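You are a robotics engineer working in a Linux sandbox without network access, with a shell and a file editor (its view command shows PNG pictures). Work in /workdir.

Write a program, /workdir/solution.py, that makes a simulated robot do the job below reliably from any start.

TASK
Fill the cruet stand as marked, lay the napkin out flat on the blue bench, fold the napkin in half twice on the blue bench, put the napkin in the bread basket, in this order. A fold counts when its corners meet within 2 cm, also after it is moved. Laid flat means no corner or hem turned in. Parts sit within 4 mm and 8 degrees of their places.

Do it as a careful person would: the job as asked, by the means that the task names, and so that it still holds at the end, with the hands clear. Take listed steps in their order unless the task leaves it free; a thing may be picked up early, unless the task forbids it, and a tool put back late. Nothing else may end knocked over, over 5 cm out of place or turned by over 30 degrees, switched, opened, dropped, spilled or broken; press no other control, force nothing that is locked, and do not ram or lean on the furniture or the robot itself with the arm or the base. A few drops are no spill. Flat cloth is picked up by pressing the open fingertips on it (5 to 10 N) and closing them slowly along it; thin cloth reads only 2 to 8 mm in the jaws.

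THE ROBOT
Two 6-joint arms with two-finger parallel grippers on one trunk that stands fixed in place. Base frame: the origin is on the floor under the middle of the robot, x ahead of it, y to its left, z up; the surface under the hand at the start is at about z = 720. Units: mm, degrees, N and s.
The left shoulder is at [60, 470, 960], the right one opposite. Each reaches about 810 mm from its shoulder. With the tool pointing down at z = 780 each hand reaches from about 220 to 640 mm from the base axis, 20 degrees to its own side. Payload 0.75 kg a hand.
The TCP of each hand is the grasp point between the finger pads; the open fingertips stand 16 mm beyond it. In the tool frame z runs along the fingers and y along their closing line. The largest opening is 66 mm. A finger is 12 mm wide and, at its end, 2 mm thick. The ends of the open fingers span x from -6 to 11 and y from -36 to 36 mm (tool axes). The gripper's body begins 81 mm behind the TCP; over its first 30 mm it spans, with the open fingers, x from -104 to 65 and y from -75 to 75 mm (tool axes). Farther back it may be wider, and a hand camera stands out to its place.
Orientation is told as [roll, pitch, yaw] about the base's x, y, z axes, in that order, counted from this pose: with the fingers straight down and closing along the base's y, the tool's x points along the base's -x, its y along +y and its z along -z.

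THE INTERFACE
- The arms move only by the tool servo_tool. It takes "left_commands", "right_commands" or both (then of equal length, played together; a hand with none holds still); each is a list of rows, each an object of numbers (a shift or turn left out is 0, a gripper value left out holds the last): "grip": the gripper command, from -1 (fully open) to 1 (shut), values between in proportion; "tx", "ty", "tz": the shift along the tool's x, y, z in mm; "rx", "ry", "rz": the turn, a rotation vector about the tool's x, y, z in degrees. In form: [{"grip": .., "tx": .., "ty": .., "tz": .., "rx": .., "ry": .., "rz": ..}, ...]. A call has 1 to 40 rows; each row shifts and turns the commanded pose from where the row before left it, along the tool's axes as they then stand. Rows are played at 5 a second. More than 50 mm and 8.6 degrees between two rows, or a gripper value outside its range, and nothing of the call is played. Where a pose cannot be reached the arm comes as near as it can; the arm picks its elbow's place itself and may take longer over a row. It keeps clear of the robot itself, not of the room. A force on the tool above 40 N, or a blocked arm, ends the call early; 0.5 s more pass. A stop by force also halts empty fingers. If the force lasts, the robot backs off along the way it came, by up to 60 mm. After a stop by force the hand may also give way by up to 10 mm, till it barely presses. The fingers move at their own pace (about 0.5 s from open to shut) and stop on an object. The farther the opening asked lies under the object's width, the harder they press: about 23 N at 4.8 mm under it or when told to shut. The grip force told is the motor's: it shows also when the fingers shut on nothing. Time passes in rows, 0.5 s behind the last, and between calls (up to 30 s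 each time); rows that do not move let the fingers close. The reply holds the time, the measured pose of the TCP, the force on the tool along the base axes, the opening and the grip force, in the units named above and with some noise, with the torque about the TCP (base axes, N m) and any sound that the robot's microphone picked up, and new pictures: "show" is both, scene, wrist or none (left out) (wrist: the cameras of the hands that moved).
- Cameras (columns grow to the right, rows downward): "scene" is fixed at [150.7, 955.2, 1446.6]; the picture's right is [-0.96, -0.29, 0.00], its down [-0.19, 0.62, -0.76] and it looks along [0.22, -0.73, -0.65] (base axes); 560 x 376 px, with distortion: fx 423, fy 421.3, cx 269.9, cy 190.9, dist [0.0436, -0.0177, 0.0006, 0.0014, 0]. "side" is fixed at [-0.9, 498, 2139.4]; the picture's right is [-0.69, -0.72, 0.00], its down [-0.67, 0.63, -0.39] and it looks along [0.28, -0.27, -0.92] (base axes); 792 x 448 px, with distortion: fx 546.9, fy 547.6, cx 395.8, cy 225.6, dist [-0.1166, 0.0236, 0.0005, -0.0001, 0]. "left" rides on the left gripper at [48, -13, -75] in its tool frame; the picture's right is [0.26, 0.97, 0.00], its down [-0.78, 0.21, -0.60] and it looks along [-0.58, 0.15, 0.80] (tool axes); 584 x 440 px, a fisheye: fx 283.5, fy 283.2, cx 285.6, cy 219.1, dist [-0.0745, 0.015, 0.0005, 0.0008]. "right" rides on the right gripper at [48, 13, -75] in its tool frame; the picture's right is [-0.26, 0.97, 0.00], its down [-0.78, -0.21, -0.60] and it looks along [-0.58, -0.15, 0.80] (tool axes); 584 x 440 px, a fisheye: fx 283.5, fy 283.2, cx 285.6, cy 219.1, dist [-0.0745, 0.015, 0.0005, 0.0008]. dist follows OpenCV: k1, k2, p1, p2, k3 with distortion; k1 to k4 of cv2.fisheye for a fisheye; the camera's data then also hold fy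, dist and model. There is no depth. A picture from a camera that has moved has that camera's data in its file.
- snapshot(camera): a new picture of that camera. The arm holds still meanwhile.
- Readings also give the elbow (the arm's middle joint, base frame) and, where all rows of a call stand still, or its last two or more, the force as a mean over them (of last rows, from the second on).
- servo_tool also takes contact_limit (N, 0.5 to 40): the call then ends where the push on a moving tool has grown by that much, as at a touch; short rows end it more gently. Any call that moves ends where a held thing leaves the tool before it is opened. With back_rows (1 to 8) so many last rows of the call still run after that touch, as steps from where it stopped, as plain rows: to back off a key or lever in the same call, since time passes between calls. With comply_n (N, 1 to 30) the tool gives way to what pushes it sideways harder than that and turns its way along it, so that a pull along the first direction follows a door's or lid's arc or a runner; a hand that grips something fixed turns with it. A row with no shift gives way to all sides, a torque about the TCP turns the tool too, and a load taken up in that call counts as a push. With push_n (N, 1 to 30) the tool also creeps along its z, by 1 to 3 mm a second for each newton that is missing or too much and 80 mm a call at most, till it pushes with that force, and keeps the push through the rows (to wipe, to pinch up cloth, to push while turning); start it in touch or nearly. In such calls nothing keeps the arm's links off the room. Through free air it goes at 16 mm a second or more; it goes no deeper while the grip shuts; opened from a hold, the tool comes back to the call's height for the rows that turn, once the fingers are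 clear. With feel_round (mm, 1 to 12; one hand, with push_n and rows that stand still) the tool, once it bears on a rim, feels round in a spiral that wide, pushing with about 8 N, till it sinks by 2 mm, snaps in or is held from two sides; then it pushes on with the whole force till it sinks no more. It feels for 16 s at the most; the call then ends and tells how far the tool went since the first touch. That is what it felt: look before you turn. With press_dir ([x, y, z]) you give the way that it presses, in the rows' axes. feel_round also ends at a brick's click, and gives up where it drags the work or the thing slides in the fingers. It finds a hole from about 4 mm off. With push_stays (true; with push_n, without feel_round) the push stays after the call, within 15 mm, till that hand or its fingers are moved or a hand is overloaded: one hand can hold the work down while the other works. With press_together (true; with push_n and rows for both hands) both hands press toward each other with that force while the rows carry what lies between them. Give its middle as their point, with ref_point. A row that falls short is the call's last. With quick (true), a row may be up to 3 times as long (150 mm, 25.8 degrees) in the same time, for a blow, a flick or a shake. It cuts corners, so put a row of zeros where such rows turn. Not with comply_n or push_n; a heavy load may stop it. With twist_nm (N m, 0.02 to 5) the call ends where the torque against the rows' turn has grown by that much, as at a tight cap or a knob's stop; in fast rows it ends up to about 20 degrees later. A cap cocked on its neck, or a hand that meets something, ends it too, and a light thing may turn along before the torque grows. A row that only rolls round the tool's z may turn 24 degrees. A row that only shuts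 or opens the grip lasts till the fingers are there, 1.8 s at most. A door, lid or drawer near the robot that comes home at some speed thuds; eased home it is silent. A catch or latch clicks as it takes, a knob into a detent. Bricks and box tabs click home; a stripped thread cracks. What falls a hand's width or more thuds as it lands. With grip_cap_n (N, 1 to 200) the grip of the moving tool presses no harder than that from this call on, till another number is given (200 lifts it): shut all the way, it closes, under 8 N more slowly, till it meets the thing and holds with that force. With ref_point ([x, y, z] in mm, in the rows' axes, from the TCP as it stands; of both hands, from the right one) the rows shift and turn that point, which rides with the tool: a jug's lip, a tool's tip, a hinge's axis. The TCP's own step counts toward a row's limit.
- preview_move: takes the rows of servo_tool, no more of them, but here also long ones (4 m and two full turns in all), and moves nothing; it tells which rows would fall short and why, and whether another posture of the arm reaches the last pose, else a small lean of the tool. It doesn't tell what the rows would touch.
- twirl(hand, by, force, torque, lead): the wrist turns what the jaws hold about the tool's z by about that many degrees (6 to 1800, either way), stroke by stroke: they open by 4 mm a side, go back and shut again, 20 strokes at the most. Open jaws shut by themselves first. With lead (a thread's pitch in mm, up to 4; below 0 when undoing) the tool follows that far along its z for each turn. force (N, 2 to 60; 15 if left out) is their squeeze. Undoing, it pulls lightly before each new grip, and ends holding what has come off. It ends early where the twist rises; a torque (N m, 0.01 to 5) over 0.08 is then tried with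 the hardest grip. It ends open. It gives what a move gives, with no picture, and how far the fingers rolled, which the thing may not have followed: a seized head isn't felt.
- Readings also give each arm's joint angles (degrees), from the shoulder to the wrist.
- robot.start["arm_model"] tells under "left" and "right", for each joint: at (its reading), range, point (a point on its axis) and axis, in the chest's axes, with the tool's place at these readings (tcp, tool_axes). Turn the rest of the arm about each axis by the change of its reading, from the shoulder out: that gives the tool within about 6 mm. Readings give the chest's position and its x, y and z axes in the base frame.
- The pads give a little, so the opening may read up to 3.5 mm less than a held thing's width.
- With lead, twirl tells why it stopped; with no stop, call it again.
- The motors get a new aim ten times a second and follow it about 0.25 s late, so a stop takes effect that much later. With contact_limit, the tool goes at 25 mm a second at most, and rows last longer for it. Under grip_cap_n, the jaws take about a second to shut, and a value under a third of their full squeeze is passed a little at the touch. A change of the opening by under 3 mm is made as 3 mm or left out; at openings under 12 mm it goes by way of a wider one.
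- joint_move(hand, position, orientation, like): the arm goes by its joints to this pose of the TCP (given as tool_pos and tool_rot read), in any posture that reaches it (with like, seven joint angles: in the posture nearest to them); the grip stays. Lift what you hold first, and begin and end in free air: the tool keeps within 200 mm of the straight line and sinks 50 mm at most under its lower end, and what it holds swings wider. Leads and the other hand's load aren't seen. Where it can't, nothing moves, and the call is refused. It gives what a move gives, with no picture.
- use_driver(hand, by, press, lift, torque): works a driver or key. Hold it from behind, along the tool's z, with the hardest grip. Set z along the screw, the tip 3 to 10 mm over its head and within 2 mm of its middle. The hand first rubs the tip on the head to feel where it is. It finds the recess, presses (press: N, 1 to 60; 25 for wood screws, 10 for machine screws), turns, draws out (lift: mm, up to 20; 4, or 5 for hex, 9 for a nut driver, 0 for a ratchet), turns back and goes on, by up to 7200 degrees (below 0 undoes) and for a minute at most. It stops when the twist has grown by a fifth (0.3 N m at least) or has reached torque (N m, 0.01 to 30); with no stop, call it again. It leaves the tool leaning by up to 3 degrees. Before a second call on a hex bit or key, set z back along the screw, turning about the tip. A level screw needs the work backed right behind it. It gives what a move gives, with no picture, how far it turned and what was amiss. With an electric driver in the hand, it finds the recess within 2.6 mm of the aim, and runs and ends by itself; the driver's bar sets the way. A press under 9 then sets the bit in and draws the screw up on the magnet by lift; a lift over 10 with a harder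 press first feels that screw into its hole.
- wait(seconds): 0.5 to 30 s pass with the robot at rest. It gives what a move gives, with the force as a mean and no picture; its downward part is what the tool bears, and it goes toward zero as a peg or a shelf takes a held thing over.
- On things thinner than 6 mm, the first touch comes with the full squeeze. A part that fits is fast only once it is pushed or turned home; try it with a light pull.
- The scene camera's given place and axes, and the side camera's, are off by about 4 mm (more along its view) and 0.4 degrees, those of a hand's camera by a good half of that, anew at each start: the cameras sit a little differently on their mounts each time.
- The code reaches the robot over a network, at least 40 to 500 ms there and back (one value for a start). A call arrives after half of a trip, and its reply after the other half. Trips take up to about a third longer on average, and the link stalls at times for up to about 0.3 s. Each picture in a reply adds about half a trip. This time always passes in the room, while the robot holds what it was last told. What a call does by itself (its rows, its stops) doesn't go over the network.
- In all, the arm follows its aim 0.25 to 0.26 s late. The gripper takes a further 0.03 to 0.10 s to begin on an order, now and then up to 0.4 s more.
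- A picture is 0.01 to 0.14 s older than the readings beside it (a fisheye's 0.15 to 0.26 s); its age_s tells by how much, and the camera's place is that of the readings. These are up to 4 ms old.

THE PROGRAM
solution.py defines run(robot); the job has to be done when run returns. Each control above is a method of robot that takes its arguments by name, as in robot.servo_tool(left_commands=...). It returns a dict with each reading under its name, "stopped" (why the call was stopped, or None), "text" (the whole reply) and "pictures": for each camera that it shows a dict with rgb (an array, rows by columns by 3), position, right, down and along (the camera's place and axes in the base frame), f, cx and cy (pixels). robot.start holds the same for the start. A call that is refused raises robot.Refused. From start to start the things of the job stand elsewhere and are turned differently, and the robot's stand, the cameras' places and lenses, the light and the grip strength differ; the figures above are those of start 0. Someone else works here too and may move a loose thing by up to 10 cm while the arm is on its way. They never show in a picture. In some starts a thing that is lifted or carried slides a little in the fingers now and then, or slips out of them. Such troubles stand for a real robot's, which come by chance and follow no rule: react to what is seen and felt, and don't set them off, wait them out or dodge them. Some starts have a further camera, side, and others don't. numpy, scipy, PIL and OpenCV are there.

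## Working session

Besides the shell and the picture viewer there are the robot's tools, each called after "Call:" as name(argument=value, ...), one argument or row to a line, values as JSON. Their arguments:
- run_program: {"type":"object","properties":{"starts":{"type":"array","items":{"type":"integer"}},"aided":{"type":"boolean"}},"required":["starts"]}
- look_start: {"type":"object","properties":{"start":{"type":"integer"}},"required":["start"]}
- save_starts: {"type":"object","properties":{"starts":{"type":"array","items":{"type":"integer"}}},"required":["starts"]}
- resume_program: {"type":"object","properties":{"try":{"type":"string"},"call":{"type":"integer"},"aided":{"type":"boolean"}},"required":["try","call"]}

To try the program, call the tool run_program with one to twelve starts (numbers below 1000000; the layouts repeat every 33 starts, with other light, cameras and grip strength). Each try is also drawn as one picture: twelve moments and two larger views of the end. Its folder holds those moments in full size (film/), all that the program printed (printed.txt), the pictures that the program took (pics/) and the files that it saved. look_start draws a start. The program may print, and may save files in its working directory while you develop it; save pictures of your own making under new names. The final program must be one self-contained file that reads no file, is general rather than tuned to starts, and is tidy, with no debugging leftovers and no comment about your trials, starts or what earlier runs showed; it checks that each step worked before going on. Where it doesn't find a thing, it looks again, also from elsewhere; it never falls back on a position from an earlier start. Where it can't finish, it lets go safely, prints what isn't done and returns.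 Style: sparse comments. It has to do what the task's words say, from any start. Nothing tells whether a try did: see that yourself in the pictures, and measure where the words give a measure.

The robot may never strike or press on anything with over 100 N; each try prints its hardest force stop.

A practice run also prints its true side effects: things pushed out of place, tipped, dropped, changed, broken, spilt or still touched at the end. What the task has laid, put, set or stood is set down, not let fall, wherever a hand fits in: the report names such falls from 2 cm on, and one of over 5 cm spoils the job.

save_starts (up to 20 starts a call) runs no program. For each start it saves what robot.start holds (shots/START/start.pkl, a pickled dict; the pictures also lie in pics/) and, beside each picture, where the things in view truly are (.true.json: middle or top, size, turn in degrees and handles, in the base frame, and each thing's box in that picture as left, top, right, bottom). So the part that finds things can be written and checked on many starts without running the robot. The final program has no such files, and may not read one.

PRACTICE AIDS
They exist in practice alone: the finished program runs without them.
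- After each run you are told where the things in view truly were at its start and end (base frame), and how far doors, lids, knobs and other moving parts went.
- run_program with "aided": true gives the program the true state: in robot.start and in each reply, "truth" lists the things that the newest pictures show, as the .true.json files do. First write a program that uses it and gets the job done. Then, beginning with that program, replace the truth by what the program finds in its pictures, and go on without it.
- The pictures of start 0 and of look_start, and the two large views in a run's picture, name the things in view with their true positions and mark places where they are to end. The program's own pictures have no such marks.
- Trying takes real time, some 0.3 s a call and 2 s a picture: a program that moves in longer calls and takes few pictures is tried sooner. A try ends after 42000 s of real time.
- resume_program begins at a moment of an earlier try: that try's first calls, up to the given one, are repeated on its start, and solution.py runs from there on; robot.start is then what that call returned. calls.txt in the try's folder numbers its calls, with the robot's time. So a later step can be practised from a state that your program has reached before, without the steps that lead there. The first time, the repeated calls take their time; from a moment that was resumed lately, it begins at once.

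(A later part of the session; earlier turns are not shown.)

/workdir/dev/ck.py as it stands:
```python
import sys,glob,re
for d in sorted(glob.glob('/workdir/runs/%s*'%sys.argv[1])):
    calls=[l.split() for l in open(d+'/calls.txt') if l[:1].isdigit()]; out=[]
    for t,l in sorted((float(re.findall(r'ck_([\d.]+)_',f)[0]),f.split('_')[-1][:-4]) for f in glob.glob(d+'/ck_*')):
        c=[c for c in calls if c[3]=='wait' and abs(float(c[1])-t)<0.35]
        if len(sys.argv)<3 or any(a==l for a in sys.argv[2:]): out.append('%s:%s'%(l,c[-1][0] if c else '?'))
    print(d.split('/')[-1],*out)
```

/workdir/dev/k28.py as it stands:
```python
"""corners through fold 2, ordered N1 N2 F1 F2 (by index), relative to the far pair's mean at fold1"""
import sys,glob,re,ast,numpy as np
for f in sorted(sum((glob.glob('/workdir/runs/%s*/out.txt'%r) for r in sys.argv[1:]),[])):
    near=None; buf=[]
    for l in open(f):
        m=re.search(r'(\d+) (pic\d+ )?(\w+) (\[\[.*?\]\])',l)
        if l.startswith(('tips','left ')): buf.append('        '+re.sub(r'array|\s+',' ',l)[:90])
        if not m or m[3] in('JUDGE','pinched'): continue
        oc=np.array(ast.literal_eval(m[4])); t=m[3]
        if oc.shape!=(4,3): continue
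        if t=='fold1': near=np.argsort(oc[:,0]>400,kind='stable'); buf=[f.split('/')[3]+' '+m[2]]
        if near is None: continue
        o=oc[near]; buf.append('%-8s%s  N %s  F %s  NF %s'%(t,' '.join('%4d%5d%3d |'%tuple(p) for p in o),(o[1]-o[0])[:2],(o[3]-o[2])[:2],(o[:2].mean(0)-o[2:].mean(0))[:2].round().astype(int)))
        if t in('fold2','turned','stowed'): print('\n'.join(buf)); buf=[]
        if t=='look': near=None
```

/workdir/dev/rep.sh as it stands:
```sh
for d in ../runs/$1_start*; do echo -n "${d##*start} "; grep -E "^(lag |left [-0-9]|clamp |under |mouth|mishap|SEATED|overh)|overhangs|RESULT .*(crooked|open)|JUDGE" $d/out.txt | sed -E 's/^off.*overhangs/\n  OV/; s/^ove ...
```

Call:
run_program(
  starts=[59,61,62,63,64,65],
  aided=true,
)

```text
start 59: the program ran to its end; ended at 1303 s after 942 calls; force stops 0; side effects: cs basket was pushed out of place; picture: runs/147_start59/film.png
truly, at the start (base frame, mm): cruet stand middle [336.0, 287.0, 798.0], turned 91.0 degrees; oil flask middle [285.0, 424.0, 783.0], turned -178.0 degrees; vinegar flask middle [524.0, 256.0, 783.0], turned 10.0 degrees; salt shaker middle [508.0, 503.0, 752.0], turned 25.0 degrees; pepper shaker middle [659.0, 298.0, 752.0], turned -39.0 degrees; toothpick pot middle [651.0, 230.0, 753.0], turned 94.0 degrees; napkin middle [431.0, 22.0, 741.0], its own corners [[372.0, 24.0, 733.0], [462.0, -65.0, 723.0], [479.0, 100.0, 727.0], [384.0, 147.0, 721.0]], 19% lying open; blue bench top [440.0, 60.0, 720.0], turned -90.0 degrees; bread basket top [355.0, -260.0, 726.0], turned -90.0 degrees; bread basket middle [355.0, -260.0, 735.0], turned -90.0 degrees
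truly, at the end (base frame, mm): cruet stand middle [336.0, 334.0, 798.0], turned 90.0 degrees; oil flask middle [307.0, 292.0, 791.0], turned -71.0 degrees; vinegar flask middle [307.0, 378.0, 791.0], turned -43.0 degrees; salt shaker middle [371.0, 279.0, 760.0], turned -138.0 degrees; pepper shaker middle [372.0, 389.0, 760.0], turned -107.0 degrees; toothpick pot middle [371.0, 335.0, 761.0], turned 4.0 degrees; napkin middle [411.0, -10.0, 724.0], its own corners [[475.0, 161.0, 724.0], [465.0, -167.0, 728.0], [290.0, -170.0, 721.0], [264.0, 120.0, 731.0]], 72% lying open; blue bench top [440.0, 60.0, 720.0], turned -90.0 degrees; bread basket top [390.0, -377.0, 726.0], turned -90.0 degrees; bread basket middle [390.0, -377.0, 735.0], turned -90.0 degrees

start 61: the program ran to its end; ended at 1502 s after 978 calls; force stops 0; side effects: none; picture: runs/147_start61/film.png
truly, at the start (base frame, mm): cruet stand middle [354.0, 301.0, 798.0], turned -97.0 degrees; oil flask middle [558.0, 267.0, 783.0], turned -153.0 degrees; vinegar flask middle [645.0, 178.0, 783.0], turned 109.0 degrees; salt shaker middle [535.0, 351.0, 752.0], turned 8.0 degrees; pepper shaker middle [256.0, 459.0, 752.0], turned 34.0 degrees; toothpick pot middle [394.0, 464.0, 753.0], turned 126.0 degrees; napkin middle [430.0, 45.0, 741.0], its own corners [[373.0, 85.0, 721.0], [404.0, -48.0, 723.0], [408.0, 27.0, 777.0], [475.0, 161.0, 721.0]], 22% lying open; blue bench top [440.0, 60.0, 720.0], turned -90.0 degrees; bread basket top [355.0, -260.0, 726.0], turned -90.0 degrees; bread basket middle [355.0, -260.0, 735.0], turned -90.0 degrees
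truly, at the end (base frame, mm): cruet stand middle [352.0, 305.0, 798.0], turned -96.0 degrees; oil flask middle [384.0, 346.0, 791.0], turned 168.0 degrees; vinegar flask middle [373.0, 259.0, 791.0], turned -178.0 degrees; salt shaker middle [323.0, 366.0, 760.0], turned -7.0 degrees; pepper shaker middle [309.0, 255.0, 760.0], turned 127.0 degrees; toothpick pot middle [317.0, 310.0, 761.0], turned 165.0 degrees; napkin middle [349.0, -258.0, 730.0], its own corners [[424.0, -165.0, 731.0], [425.0, -185.0, 729.0], [417.0, -176.0, 730.0], [424.0, -181.0, 733.0]], 26% lying open; blue bench top [440.0, 60.0, 720.0], turned -90.0 degrees; bread basket top [357.0, -255.0, 726.0], turned -91.0 degrees; bread basket middle [357.0, -255.0, 735.0], turned -91.0 degrees

start 62: the program ran to its end; ended at 1723 s after 1141 calls; force stops 0; side effects: none; picture: runs/147_start62/film.png
truly, at the start (base frame, mm): cruet stand middle [267.0, 384.0, 798.0], turned -93.0 degrees; oil flask middle [421.0, 533.0, 783.0], turned 125.0 degrees; vinegar flask middle [604.0, 216.0, 783.0], turned 20.0 degrees; salt shaker middle [550.0, 129.0, 752.0], turned -80.0 degrees; pepper shaker middle [425.0, 381.0, 752.0], turned -65.0 degrees; toothpick pot middle [430.0, 449.0, 753.0], turned -168.0 degrees; napkin middle [358.0, 32.0, 741.0], its own corners [[304.0, 56.0, 721.0], [350.0, -72.0, 723.0], [346.0, 103.0, 761.0], [340.0, 157.0, 721.0]], 17% lying open; blue bench top [440.0, 60.0, 720.0], turned -90.0 degrees; bread basket top [355.0, -260.0, 726.0], turned -90.0 degrees; bread basket middle [355.0, -260.0, 735.0], turned -90.0 degrees
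truly, at the end (base frame, mm): cruet stand middle [303.0, 382.0, 798.0], turned -93.0 degrees; oil flask middle [332.0, 425.0, 791.0], turned 95.0 degrees; vinegar flask middle [329.0, 337.0, 791.0], turned 133.0 degrees; salt shaker middle [271.0, 440.0, 760.0], turned -93.0 degrees; pepper shaker middle [265.0, 328.0, 760.0], turned 166.0 degrees; toothpick pot middle [266.0, 383.0, 761.0], turned -46.0 degrees; napkin middle [348.0, -254.0, 731.0], its own corners [[427.0, -176.0, 727.0], [415.0, -181.0, 734.0], [424.0, -175.0, 731.0], [426.0, -175.0, 728.0]], 25% lying open; blue bench top [440.0, 60.0, 720.0], turned -90.0 degrees; bread basket top [354.0, -258.0, 726.0], turned -91.0 degrees; bread basket middle [354.0, -258.0, 735.0], turned -91.0 degrees

start 63: the program ran to its end; ended at 1576 s after 1016 calls; force stops 0; side effects: none; picture: runs/147_start63/film.png
truly, at the start (base frame, mm): cruet stand middle [278.0, 294.0, 798.0], turned -84.0 degrees; oil flask middle [530.0, 417.0, 783.0], turned -174.0 degrees; vinegar flask middle [557.0, 160.0, 783.0], turned -7.0 degrees; salt shaker middle [401.0, 246.0, 752.0], turned 136.0 degrees; pepper shaker middle [498.0, 350.0, 752.0], turned 69.0 degrees; toothpick pot middle [221.0, 472.0, 753.0], turned 13.0 degrees; napkin middle [406.0, 46.0, 738.0], its own corners [[334.0, 57.0, 721.0], [394.0, -59.0, 723.0], [456.0, 119.0, 744.0], [377.0, 180.0, 721.0]], 27% lying open; blue bench top [440.0, 60.0, 720.0], turned -90.0 degrees; bread basket top [355.0, -260.0, 726.0], turned -90.0 degrees; bread basket middle [355.0, -260.0, 735.0], turned -90.0 degrees
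truly, at the end (base frame, mm): cruet stand middle [307.0, 297.0, 798.0], turned -84.0 degrees; oil flask middle [329.0, 342.0, 791.0], turned 136.0 degrees; vinegar flask middle [339.0, 256.0, 791.0], turned 77.0 degrees; salt shaker middle [264.0, 349.0, 760.0], turned -150.0 degrees; pepper shaker middle [276.0, 237.0, 760.0], turned 68.0 degrees; toothpick pot middle [271.0, 293.0, 761.0], turned -8.0 degrees; napkin middle [346.0, -245.0, 729.0], its own corners [[410.0, -162.0, 742.0], [416.0, -156.0, 732.0], [419.0, -160.0, 730.0], [414.0, -162.0, 727.0]], 25% lying open; blue bench top [440.0, 60.0, 720.0], turned -90.0 degrees; bread basket top [355.0, -257.0, 726.0], turned -90.0 degrees; bread basket middle [355.0, -257.0, 735.0], turned -90.0 degrees

start 64: the program ran to its end; ended at 1370 s after 1135 calls; force stops 0; side effects: none; picture: runs/147_start64/film.png
truly, at the start (base frame, mm): cruet stand middle [309.0, 374.0, 798.0], turned -88.0 degrees; oil flask middle [409.0, 557.0, 783.0], turned 15.0 degrees; vinegar flask middle [569.0, 307.0, 783.0], turned 162.0 degrees; salt shaker middle [536.0, 422.0, 752.0], turned -39.0 degrees; pepper shaker middle [459.0, 443.0, 752.0], turned 23.0 degrees; toothpick pot middle [347.0, 222.0, 753.0], turned 168.0 degrees; napkin middle [341.0, 54.0, 742.0], its own corners [[297.0, 46.0, 728.0], [354.0, -44.0, 722.0], [322.0, 43.0, 776.0], [311.0, 186.0, 721.0]], 19% lying open; blue bench top [440.0, 60.0, 720.0], turned -90.0 degrees; bread basket top [355.0, -260.0, 726.0], turned -90.0 degrees; bread basket middle [355.0, -260.0, 735.0], turned -90.0 degrees
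truly, at the end (base frame, mm): cruet stand middle [308.0, 375.0, 798.0], turned -88.0 degrees; oil flask middle [334.0, 418.0, 791.0], turned -29.0 degrees; vinegar flask middle [336.0, 334.0, 791.0], turned -126.0 degrees; salt shaker middle [269.0, 431.0, 760.0], turned -83.0 degrees; pepper shaker middle [273.0, 318.0, 760.0], turned 42.0 degrees; toothpick pot middle [272.0, 373.0, 761.0], turned -156.0 degrees; napkin middle [354.0, -242.0, 730.0], its own corners [[430.0, -174.0, 740.0], [428.0, -154.0, 727.0], [435.0, -166.0, 727.0], [434.0, -164.0, 727.0]], 26% lying open; blue bench top [440.0, 60.0, 720.0], turned -90.0 degrees; bread basket top [355.0, -254.0, 726.0], turned -91.0 degrees; bread basket middle [355.0, -254.0, 735.0], turned -91.0 degrees

start 65: the program ran to its end; ended at 1309 s after 1033 calls; force stops 0; side effects: none; picture: runs/147_start65/film.png
truly, at the start (base frame, mm): cruet stand middle [288.0, 313.0, 798.0], turned -63.0 degrees; oil flask middle [637.0, 173.0, 783.0], turned 20.0 degrees; vinegar flask middle [493.0, 337.0, 783.0], turned -116.0 degrees; salt shaker middle [572.0, 371.0, 752.0], turned 46.0 degrees; pepper shaker middle [564.0, 129.0, 752.0], turned -49.0 degrees; toothpick pot middle [437.0, 190.0, 753.0], turned 98.0 degrees; napkin middle [385.0, -78.0, 738.0], its own corners [[332.0, -75.0, 724.0], [387.0, -173.0, 722.0], [378.0, -113.0, 777.0], [348.0, 42.0, 721.0]], 17% lying open; blue bench top [440.0, -40.0, 720.0], turned -90.0 degrees; bread basket top [355.0, -360.0, 726.0], turned -90.0 degrees; bread basket middle [355.0, -360.0, 735.0], turned -90.0 degrees; red tape gun middle [419.0, 1034.0, 749.0], turned 10.0 degrees
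truly, at the end (base frame, mm): cruet stand middle [319.0, 356.0, 798.0], turned -62.0 degrees; oil flask middle [324.0, 408.0, 791.0], turned -4.0 degrees; vinegar flask middle [364.0, 332.0, 791.0], turned -19.0 degrees; salt shaker middle [260.0, 389.0, 760.0], turned 78.0 degrees; pepper shaker middle [313.0, 290.0, 760.0], turned -5.0 degrees; toothpick pot middle [287.0, 340.0, 761.0], turned 160.0 degrees; napkin middle [389.0, -14.0, 723.0], its own corners [[227.0, -158.0, 721.0], [267.0, 117.0, 748.0], [545.0, 43.0, 726.0], [520.0, -146.0, 721.0]], 77% lying open; blue bench top [440.0, -40.0, 720.0], turned -90.0 degrees; bread basket top [388.0, -370.0, 726.0], turned -89.0 degrees; bread basket middle [388.0, -370.0, 735.0], turned -89.0 degrees
```

```bash
cd /workdir/dev; bash rep.sh 147
```

```text
59 SEATED oil 2 z728 t0 | vin 2 z728 t0 | too 1 z728 t0 | sal 2 z728 t0 | pep 1 z728 t0
  OV [0.3 1.7] R fold1 12 True  JUDGE [[0.0, 0.0], [0.0, 9.1], [9.0, 6.8], [1.7, 0.0]] 11.3
     M 50.1 3.4 C2.0 u0.0 C1.7 L14 -1.4 L7 -2.7 L0 -0.8 L-7 2.8 L-14 7.7 u0.0 left 3.4 R fold2 26 True  JUDGE [[15.4, 0.0], [15.4, 9.1], [0.0, 7.6], [9.0, 14.4]] 17.2 R turned 33 True  ! folds came open 
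61 SEATED oil 1 z728 t0 | vin 1 z728 t0 | too 1 z728 t0 | sal 0 z728 t0 | pep 1 z728 t0
  OV [-1.2 -0.1] R fold1 15 True  JUDGE [[0.0, 0.0], [0.0, 0.0], [0.0, 8.1], [0.0, 0.0]] 8.1
     M 47.0 8.2 C1.6 u0.1 R fold1 18 True  JUDGE [[0.0, 0.0], [1.0, 1.0], [0.0, 8.1], [0.0, 0.0]] 8.1
     M 49.6 16.9 C1.9 u0.0 C0.0 C1.9 L14 -3.0 L7 -1.7 L0 0.5 L-7 5.0 u0.0 left 7.1 R fold2 16 True  JUDGE [[14.2, 10.1], [15.2, 11.1], [0.0, 2.1], [0.0, 10.3]] 17.6 R turned 17 True  C2.2 R turned 17 True  C2.2 R turned 17 True  C2.5 R stowed 20 True  JUDGE [[2.0, 12.9], [3.0, 13.9], [0.0, 2.1], [0.0, 10.3]] 12.1 
62 SEATED oil 2 z728 t0 | vin 1 z728 t0 | too 1 z728 t0 | sal 1 z728 t0 | pep 1 z728 t0
  OV [2. 1.8] R fold1 17 True  JUDGE [[0.0, 0.0], [0.0, 0.0], [2.8, 3.2], [1.8, 0.0]] 4.2
     M 66.2 10.9 C1.8 u0.0 C1.6 L14 -1.8 L7 -0.8 L0 -1.8 L-7 -2.7 L-14 -1.6 L-21 -0.3 L-28 3.6 L-35 8.1 u0.0 left -3.3 R fold2 16 True  JUDGE [[17.5, 0.0], [17.5, 0.0], [0.0, 5.9], [2.8, 9.1]] 18.4 R turned 16 True  C2.4 R stowed 16 True  JUDGE [[16.4, 4.3], [16.4, 0.0], [0.0, 5.9], [2.8, 9.1]] 17.4 
63 SEATED oil 1 z728 t0 | vin 0 z728 t0 | too 2 z728 t0 | sal 2 z728 t0 | pep 2 z728 t0
  OV [-1.4 -0.9] R fold1 17 True  JUDGE [[0.0, 0.0], [1.9, 1.1], [1.0, 0.9], [0.0, 0.0]] 2.2
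     M 49.9 5.5 C2.7 u0.0 C1.8 L14 -2.1 L7 0.4 L0 -0.3 L-7 0.3 L-14 4.5 u0.0 left 4.3 R fold2 21 True  JUDGE [[5.9, 0.8], [7.9, 2.0], [0.0, 6.0], [1.0, 6.9]] 8.8 R turned 22 True  C1.8 R turned 21 True  C2.1 R turned 21 True  C2.7 R stowed 16 True  JUDGE [[8.0, 1.6], [9.9, 2.7], [0.0, 6.0], [1.0, 6.9]] 10.4 
64 SEATED oil 1 z728 t0 | vin 2 z728 t0 | too 1 z728 t0 | sal 2 z728 t0 | pep 1 z728 t0
  OV [0.1 1.3] R fold1 8 True  JUDGE [[0.0, 0.0], [1.1, 0.0], [1.1, 0.0], [1.3, 0.0]] 1.3
     M 67.1 7.0 C1.5 u0.6 R fold1 14 True  JUDGE [[0.0, 0.0], [0.0, 0.0], [2.1, 0.0], [1.3, 0.0]] 2.1
     M 63.7 13.4 C1.6 u0.3 R fold1 12 True  JUDGE [[0.0, 0.0], [0.0, 0.0], [2.0, 0.0], [1.3, 0.0]] 2.0
     M 60.4 5.0 C1.8 u0.0 C1.8 L14 -1.7 L7 -1.7 L0 -1.6 L-7 2.0 L-14 7.1 u0.0 left 9.4 R fold2 18 True  JUDGE [[5.0, 14.1], [5.0, 0.0], [0.0, 14.2], [2.0, 14.2]] 15.0 R turned 23 True  C2.4 R stowed 23 True  JUDGE [[0.0, 24.2], [0.0, 0.0], [0.0, 14.2], [2.0, 14.2]] 24.2 mishap once more
  OV [-2.3 -1.1] R fold1 11 True  JUDGE [[0.0, 0.0], [1.1, 0.0], [1.9, 1.9], [0.0, 0.0]] 2.6
     M 73.4 11.8 C1.9 u0.0 C2.0 L14 -1.7 L7 -0.3 L0 4.2 u0.0 left 16.3 R fold2 21 True  JUDGE [[8.4, 22.0], [9.5, 0.0], [0.0, 3.9], [1.9, 5.7]] 22.1 R turned 20 True  C2.2 R turned 20 True  C2.3 R turned 19 True  C2.3 R turned 19 True  C8.4 R stowed 24 True  JUDGE [[3.2, 17.0], [4.3, 0.0], [0.0, 3.9], [1.9, 5.7]] 17.0 
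65 SEATED oil 1 z728 t0 | vin 1 z728 t0 | too 0 z728 t0 | sal 1 z728 t0 | pep 0 z728 t0
  OV [-1. 2.2] R fold1 8 True  JUDGE [[0.0, 0.0], [0.0, 4.0], [0.0, 3.0], [2.2, 0.0]] 4.5
     M 40.2 2.5 C2.0 u0.0 C1.9 L14 -1.6 L7 -0.8 L0 4.3 u0.0 left 13.5 R fold2 21 True  JUDGE [[9.5, 0.0], [9.5, 4.0], [0.0, 3.7], [0.0, 6.6]] 11.6 R turned 22 True  C0.0 R turned 21 True  C3.1 R stowed 13 True  JUDGE [[4.0, 1.3], [4.0, 5.2], [0.0, 3.7], [0.0, 6.6]] 6.7 mishap once more 
```

```bash
cd /workdir/dev
python3 k28.py 147 | grep -v "^under\|^slid\|^arched\|^lifted\|^clamped" | cut -c1-140
```

```text
147_start59 pic9 
fold1    255  -74  1 |  265  -75  3 |  596  -67  1 |  588  -75  5 |  N [10 -1]  F [-8 -8]  NF [-332   -4]
        left 3.484353413875711 
over     578  -55 49 |  564  -65 51 |  575  -71  1 |  566  -78  5 |  N [-14 -10]  F [-9 -7]  NF [ 0 14]
        tips [ ([2.9, 2.7, 0.6]),  ([0.2, 1.4, 0.6])] 
laid     573  -60 36 |  559  -72 33 |  576  -71  1 |  567  -78  5 |  N [-14 -12]  F [-9 -7]  NF [-6  8]
off      586  -60  1 |  575  -68  4 |  576  -70  1 |  567  -78  5 |  N [-11  -8]  F [-9 -8]  NF [ 9 10]
off      586  -61  1 |  575  -68  3 |  576  -70  1 |  567  -78  5 |  N [-11  -7]  F [-9 -8]  NF [ 9 10]
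fold2    586  -61  1 |  575  -68  3 |  576  -70  1 |  567  -78  5 |  N [-11  -7]  F [-9 -8]  NF [ 9 10]
turned   477   45  1 |  482   30  4 |  487   28  1 |  494   16  5 |  N [  5 -15]  F [  7 -12]  NF [-11  16]
147_start61 pic21 
fold1    251  -80  1 |  268  -73  1 |  575  -79 12 |  587  -72  6 |  N [17  7]  F [12  7]  NF [-322   -1]
        left 7.106713998154369 
over     565  -72 54 |  557  -56 47 |  565  -77 12 |  577  -72  6 |  N [-8 16]  F [12  5]  NF [-10  10]
        tips [ ([1.3, 2.6, 0.4]),  ([1.1, 1.2, 1.3])] 
laid     566  -78 39 |  558  -62 32 |  566  -78 12 |  577  -73  6 |  N [-8 16]  F [11  5]  NF [-10   6]
off      582  -77  9 |  570  -67  8 |  568  -81  6 |  577  -73  6 |  N [-12  10]  F [9 8]  NF [4 5]
off      582  -77  8 |  570  -67  8 |  568  -81  6 |  577  -73  6 |  N [-12  10]  F [9 8]  NF [4 5]
fold2    582  -77  8 |  570  -67  8 |  568  -81  6 |  577  -73  6 |  N [-12  10]  F [9 8]  NF [4 5]
turned   513   19  7 |  501    7  7 |  508    3  6 |  505   13  5 |  N [-12 -12]  F [-3 10]  NF [0 5]
turned   520   26  7 |  509   15  7 |  516   10  6 |  512   21  5 |  N [-11 -11]  F [-4 11]  NF [0 5]
turned   518   22  7 |  507   11  7 |  513    6  6 |  510   17  5 |  N [-11 -11]  F [-3 11]  NF [1 5]
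laid     457 -280 11 |  458 -296 13 |  460 -300  9 |  452 -290 10 |  N [  1 -16]  F [-8 10]  NF [2 7]
stowed   457 -280 11 |  458 -296 13 |  460 -300  9 |  452 -290 10 |  N [  1 -16]  F [-8 10]  NF [2 7]
stowed   426 -162 11 |  426 -178 13 |  427 -182  9 |  419 -173 10 |  N [  0 -16]  F [-8  9]  NF [3 8]
147_start62 pic22 
fold1    258  -63  1 |  246  -75  1 |  584  -74  1 |  581  -71  4 |  N [-12 -12]  F [-3  3]  NF [-330    4]
        left -3.359929491602827 
over     561  -57 46 |  564  -69 57 |  576  -74  1 |  574  -71  4 |  N [  3 -12]  F [-2  3]  NF [-12  10]
        tips [ ([0.3, 3.5, 0.6]),  ([0.6, 1.1, 1.8])] 
laid     563  -63 30 |  567  -76 40 |  576  -75  1 |  575  -72  4 |  N [  4 -13]  F [-1  3]  NF [-10   4]
off      580  -60  7 |  586  -72  4 |  576  -74  1 |  575  -74  2 |  N [  6 -12]  F [-1  0]  NF [8 8]
off      580  -60  8 |  585  -72  4 |  576  -74  1 |  575  -74  2 |  N [  5 -12]  F [-1  0]  NF [7 8]
fold2    580  -60  8 |  585  -72  4 |  576  -74  1 |  575  -74  2 |  N [  5 -12]  F [-1  0]  NF [7 8]
turned   490   31  8 |  503   30  4 |  502   24  1 |  501   23  2 |  N [13 -1]  F [-1 -1]  NF [-5  7]
laid     451 -291 14 |  460 -285 11 |  464 -285  7 |  463 -285  8 |  N [9 6]  F [-1  0]  NF [-8 -3]
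stowed   451 -291 14 |  460 -285 11 |  464 -285  7 |  463 -285  8 |  N [9 6]  F [-1  0]  NF [-8 -3]
stowed   418 -176 14 |  426 -170 11 |  429 -171  7 |  428 -170  8 |  N [8 6]  F [-1  1]  NF [-6 -2]
147_start63 pic25 
fold1    249  -68  1 |  249  -72  4 |  579  -79  3 |  573  -64  1 |  N [ 0 -4]  F [-6 15]  NF [-327    2]
        left 4.383311019408428 
over     562  -51 50 |  564  -73 50 |  569  -80  2 |  564  -65  1 |  N [  2 -22]  F [-5 15]  NF [-4 10]
        tips [ ([-0.3, 2.2, 2. ]),  ([-1.4, 1.2, -0.3])] 
laid     560  -59 33 |  559  -80 33 |  569  -81  3 |  564  -66  1 |  N [ -1 -21]  F [-5 15]  NF [-7  4]
off      566  -71 22 |  573  -76  8 |  570  -80  3 |  565  -66  1 |  N [ 7 -5]  F [-5 14]  NF [2 0]
off      566  -71 21 |  573  -77  7 |  570  -81  3 |  565  -66  1 |  N [ 7 -6]  F [-5 15]  NF [2 0]
fold2    566  -71 21 |  573  -77  7 |  570  -81  3 |  565  -66  1 |  N [ 7 -6]  F [-5 15]  NF [2 0]
turned   479   33 15 |  492   32  3 |  495   21  5 |  486   19  1 |  N [13 -1]  F [-9 -2]  NF [-5 12]
turned   487   41 15 |  498   40  2 |  500   29  3 |  492   27  1 |  N [11 -1]  F [-8 -2]  NF [-4 12]
turned   493   57 15 |  504   55  2 |  505   44  4 |  496   42  1 |  N [11 -2]  F [-9 -2]  NF [-2 13]
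laid     439 -275 23 |  444 -269 12 |  448 -273 10 |  443 -276  7 |  N [5 6]  F [-5 -3]  NF [-4  2]
stowed   439 -275 22 |  444 -269 12 |  448 -273 10 |  443 -276  7 |  N [5 6]  F [-5 -3]  NF [-4  2]
stowed   412 -163 22 |  418 -158 12 |  421 -162 10 |  416 -163  7 |  N [6 5]  F [-5 -1]  NF [-4  2]
147_start64 pic18 
fold1    250  -78  1 |  260  -72  2 |  580  -80  1 |  578  -80  6 |  N [10  6]  F [-2  0]  NF [-324    5]
        left 9.499660929517896 
over     549  -66 62 |  548  -53 44 |  574  -79  1 |  572  -80  5 |  N [-1 13]  F [-2 -1]  NF [-24  20]
        tips [ ([3.2, 2.4, 1.7]),  ([3.2, 2.6, 1.3])] 
laid     561  -73 46 |  556  -58 30 |  574  -79  1 |  573  -80  5 |  N [-5 15]  F [-1 -1]  NF [-15  14]
off      589  -75  5 |  575  -66  5 |  574  -79  1 |  573  -81  3 |  N [-14   9]  F [-1 -2]  NF [ 8 10]
off      590  -78  4 |  577  -73  5 |  575  -79  1 |  573  -82  2 |  N [-13   5]  F [-2 -3]  NF [10  5]
fold2    590  -78  4 |  577  -73  5 |  575  -79  1 |  573  -82  2 |  N [-13   5]  F [-2 -3]  NF [10  5]
turned   512   25  2 |  503   15  5 |  504    5  1 |  505    3  4 |  N [ -9 -10]  F [ 1 -2]  NF [ 3 16]
laid     446 -265 12 |  451 -288 13 |  448 -272  7 |  450 -286  8 |  N [  5 -23]  F [  2 -14]  NF [0 2]
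stowed   446 -265 12 |  451 -287 13 |  447 -271  7 |  450 -286  8 |  N [  5 -22]  F [  3 -15]  NF [0 2]
147_start64 pic41 
fold1    252  -60  1 |  251  -70  5 |  578  -80  6 |  584  -76  1 |  N [ -1 -10]  F [6 4]  NF [-330   13]
        left 16.347500670751685 
over     557  -56 55 |  558  -77 45 |  566  -82  6 |  572  -79  1 |  N [  1 -21]  F [6 3]  NF [-12  14]
        tips [ ([2.3, 3.2, 0.9]),  ([ 2.3, 1.7, -1. ])] 
laid     558  -66 40 |  562  -81 31 |  564  -83  5 |  571  -80  1 |  N [  4 -15]  F [7 3]  NF [-8  8]
off      574  -71 21 |  569  -79  8 |  565  -82  5 |  571  -80  1 |  N [-5 -8]  F [6 2]  NF [4 6]
off      575  -73 20 |  570  -80  7 |  565  -82  4 |  571  -80  1 |  N [-5 -7]  F [6 2]  NF [4 4]
fold2    575  -73 20 |  570  -80  7 |  565  -82  4 |  571  -80  1 |  N [-5 -7]  F [6 2]  NF [4 4]
turned   489   35  8 |  494   32  1 |  495   17  2 |  495   22  1 |  N [ 5 -3]  F [0 5]  NF [-4 14]
turned   489   35  8 |  494   33  1 |  494   17  2 |  494   22  1 |  N [ 5 -2]  F [0 5]  NF [-2 14]
turned   490   35 10 |  494   34  1 |  495   18  3 |  494   23  1 |  N [ 4 -1]  F [-1  5]  NF [-2 14]
turned   490   32  9 |  492   31  1 |  494   15  2 |  493   20  1 |  N [ 2 -1]  F [-1  5]  NF [-2 14]
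laid     461 -290 20 |  459 -269  7 |  466 -280  7 |  465 -279  7 |  N [-2 21]  F [-1  1]  NF [-6  0]
stowed   461 -289 20 |  459 -269  7 |  466 -280  7 |  465 -279  7 |  N [-2 20]  F [-1  1]  NF [-6  0]
stowed   431 -177 20 |  429 -157  7 |  436 -169  7 |  435 -167  7 |  N [-2 20]  F [-1  2]  NF [-6  1]
147_start65 pic8 
fold1    255  -68  1 |  259  -74  4 |  587  -78  5 |  588  -79  1 |  N [ 4 -6]  F [ 1 -1]  NF [-330    8]
        left 13.596639141338173 
over     565  -54 59 |  567  -74 56 |  584  -77  5 |  584  -79  1 |  N [  2 -20]  F [ 0 -2]  NF [-18  14]
        tips [ ([2.5, 1.2, 0.6]),  ([0.6, 0.4, 1.6])] 
laid     572  -62 41 |  573  -81 38 |  584  -77  5 |  584  -79  1 |  N [  1 -19]  F [ 0 -2]  NF [-12   6]
off      585  -66 17 |  588  -72  2 |  584  -77  2 |  585  -79  1 |  N [ 3 -6]  F [ 1 -2]  NF [2 9]
off      585  -66 17 |  588  -72  2 |  584  -77  2 |  585  -79  1 |  N [ 3 -6]  F [ 1 -2]  NF [2 9]
fold2    585  -66 17 |  588  -72  2 |  584  -77  2 |  585  -79  1 |  N [ 3 -6]  F [ 1 -2]  NF [2 9]
turned   494    2 17 |  500   -1  2 |  502   -8  2 |  504   -9  1 |  N [ 6 -3]  F [ 2 -1]  NF [-6  9]
turned   504   13 17 |  510    9  2 |  512    2  2 |  513    2  1 |  N [ 6 -4]  F [1 0]  NF [-6  9]
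laid     474 -283 18 |  477 -282  9 |  479 -281  8 |  480 -281  7 |  N [3 1]  F [1 0]  NF [-4 -2]
stowed   474 -282 18 |  477 -282  9 |  479 -281  8 |  480 -281  7 |  N [3 0]  F [1 0]  NF [-4 -1]
```

```bash
cd /workdir/dev; for s in 59 61 62 63 64 65; do echo $s $(grep -a -o "pic[0-9]* [a-z0-9]*" ../runs/147_start$s/out.txt | grep -v look | sed 's/pic//; s/ /:/' | tr '\n' ' '); done; python3 ck.py 147 | sed -E 's/look\.[0-9]+:[0-9]+ (look\.[0-9]+:[0-9]+ )*(look\.[0-9]+:[0-9]+ )/\2/g'; python3 k12.py 147
```

```text
59 5:near 6:near 7:near 8:near 9:fold1 10:near 11:near 12:arched 13:clamped 14:clamped 15:over 16:laid 17:fold2 18:near 19:turned
61 7:near 12:near 13:near 14:near 15:near 16:fold1 17:near 18:near 19:arched 20:clamped 21:fold1 22:near 23:near 24:arched 25:clamped 26:clamped 27:clamped 28:over 29:laid 30:fold2 31:near 32:turned 33:clamped 34:turned 35:clamped 36:turned 37:clamped 38:laid 39:stowed 40:near 41:stowed
62 18:near 19:near 20:near 21:near 22:fold1 23:near 24:near 25:arched 26:clamped 27:clamped 28:over 29:laid 30:fold2 31:near 32:turned 33:clamped 34:laid 35:stowed 36:near 37:stowed
63 5:near 6:near 7:near 11:near 12:near 13:near 14:near 17:near 18:near 21:near 22:near 23:near 24:near 25:fold1 26:near 27:near 28:arched 29:clamped 30:clamped 31:over 32:laid 33:fold2 34:near 35:turned 36:clamped 37:turned 38:clamped 39:turned 40:clamped 41:laid 42:stowed 43:near 44:stowed
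64 4:near 5:near 6:near 7:near 8:fold1 9:near 10:near 11:arched 12:clamped 13:fold1 14:near 15:near 16:arched 17:clamped 18:fold1 19:near 20:near 21:arched 22:clamped 23:clamped 24:over 25:laid 26:fold2 27:near 28:turned 29:clamped 30:laid 31:stowed 32:near 37:near 38:near 39:near 40:near 41:fold1 42:near 43:near 44:arched 45:clamped 46:clamped 47:over 48:laid 49:fold2 50:near 51:turned 52:clamped 53:turned 54:clamped 55:turned 56:clamped 57:turned 58:clamped 59:laid 60:stowed 61:near 62:stowed
65 4:near 5:near 6:near 7:near 8:fold1 9:near 10:near 11:arched 12:clamped 13:clamped 14:over 15:laid 16:fold2 17:near 18:turned 19:clamped 20:turned 21:clamped 22:laid 23:stowed 24:near
147_start59 filled:271 room:306 look.4:417 fold1.9:494 fold2.17:606 turned.19:629 look.31:915 look.32:942
147_start61 filled:294 room:327 look.11:557 fold1.16:629 fold1.21:694 fold2.30:820 turned.32:842 turned.34:870 turned.36:898 stowed.39:933 stowed.41:977
147_start62 filled:386 room:408 look.17:853 fold1.22:922 fold2.30:1035 turned.32:1058 stowed.35:1093 stowed.37:1140
147_start63 filled:335 room:371 look.20:692 fold1.25:746 fold2.33:854 turned.35:877 turned.37:908 turned.39:937 stowed.42:972 stowed.44:1015
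147_start64 filled:221 room:242 look.3:344 fold1.8:398 fold1.13:461 fold1.18:527 fold2.26:639 turned.28:662 stowed.31:696 look.36:795 fold1.41:851 fold2.49:957 turned.51:980 turned.53:1010 turned.55:1040 turned.57:1068 stowed.60:1104 stowed.62:1134
147_start65 filled:316 room:350 look.3:447 fold1.8:504 fold2.16:612 turned.18:634 turned.20:663 stowed.23:697 look.37:1000 look.38:1033
147_start59
 19 T30 S67 S96 s96 |F 24 48 S47 S46 T53 S19 T26 T28 T41    S88   U87  s91   F72
             *1   1  5             *   *           +       1-25 u1-26 1-14 11-39
          +   4   1  1                     *               1-63 u1-48 1-38  1-39
              1   1  3                     *           * *10-11 10-11   10    *8
             *2   2  1             *                       1-11  1-11    1    *4
147_start61
 22 T52 T49 S64 S96 s96 s98   S92   U92 s96 s97 |F |F
      *           2   2   2    *5     5   5   4  1  1
              *   3   4   6 *1-18 u1-22   1   1  6  6
          *   * *10  10  10    10    10  10  10 12 12
                 *2   2   1     2     2   2   2  2  1
147_start62
 17 T26 S54 S63 U63 S53 S60 T32 S46   S79   S81  S91   U92  U92 s96  F79   U79 S96 |F
          *   *   u       *       *  1-22     4   *5     5    5   6   *5     5   1  4
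                                    *1-22     8   *1 u1-11 1-11   3   *8     8   1  1
      *               +       *     +1-32 *1-16 1-11  1-11 1-11   1 7-11  6-16  *5  1
              *       *   *          2-32  9-23    2     2   u1   1 6-11 u2-16 +10  1
147_start63
 27 T47  S77 S94 s97   S94 s94 s98 S93 s97  S93 s97 |F
      *  *13  10   9 *1-10   4   4  *1   2 6-10 6-9  1
           1  *3   2     1   1   1   1   1   *1   1  3
           5  *1   1     1   1   1   1   1   *2   2  4
        1-17  11  11 *1-11   1   9  *4   5    4   4  1
147_start64
 19 T26 S41 S96 |F |F |F 25 35 S55 S96 |F
          *  *3  5  6  6            *5  1
              9  1  1  1             2  6
      *       1  1  2  2         +   4  5
             *1  2  1  1            *1  1
147_start65
 17 T43  S83 S95 |F 26 34 S40   S92    U91   s93   U92  F79   U78   S84   U83   S82   U82   S77
      +   *3   7  1           16-30 u18-20 18-15 18-14 1-26 u1-32  1-20 u1-24 +4-27 u1-23  1-36
           1  *1  5               1      1     1     1   *2     2  2-26  2-27  4-36  4-37  6-41
           3  *2  4              *8      8     9     9   *4     4 32-26 32-27 26-36 26-37 28-41
        1-15   1  1         +    *6      6     6    u4 1-26  1-32 *2-20  2-24  2-27  2-23 *1-36
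```

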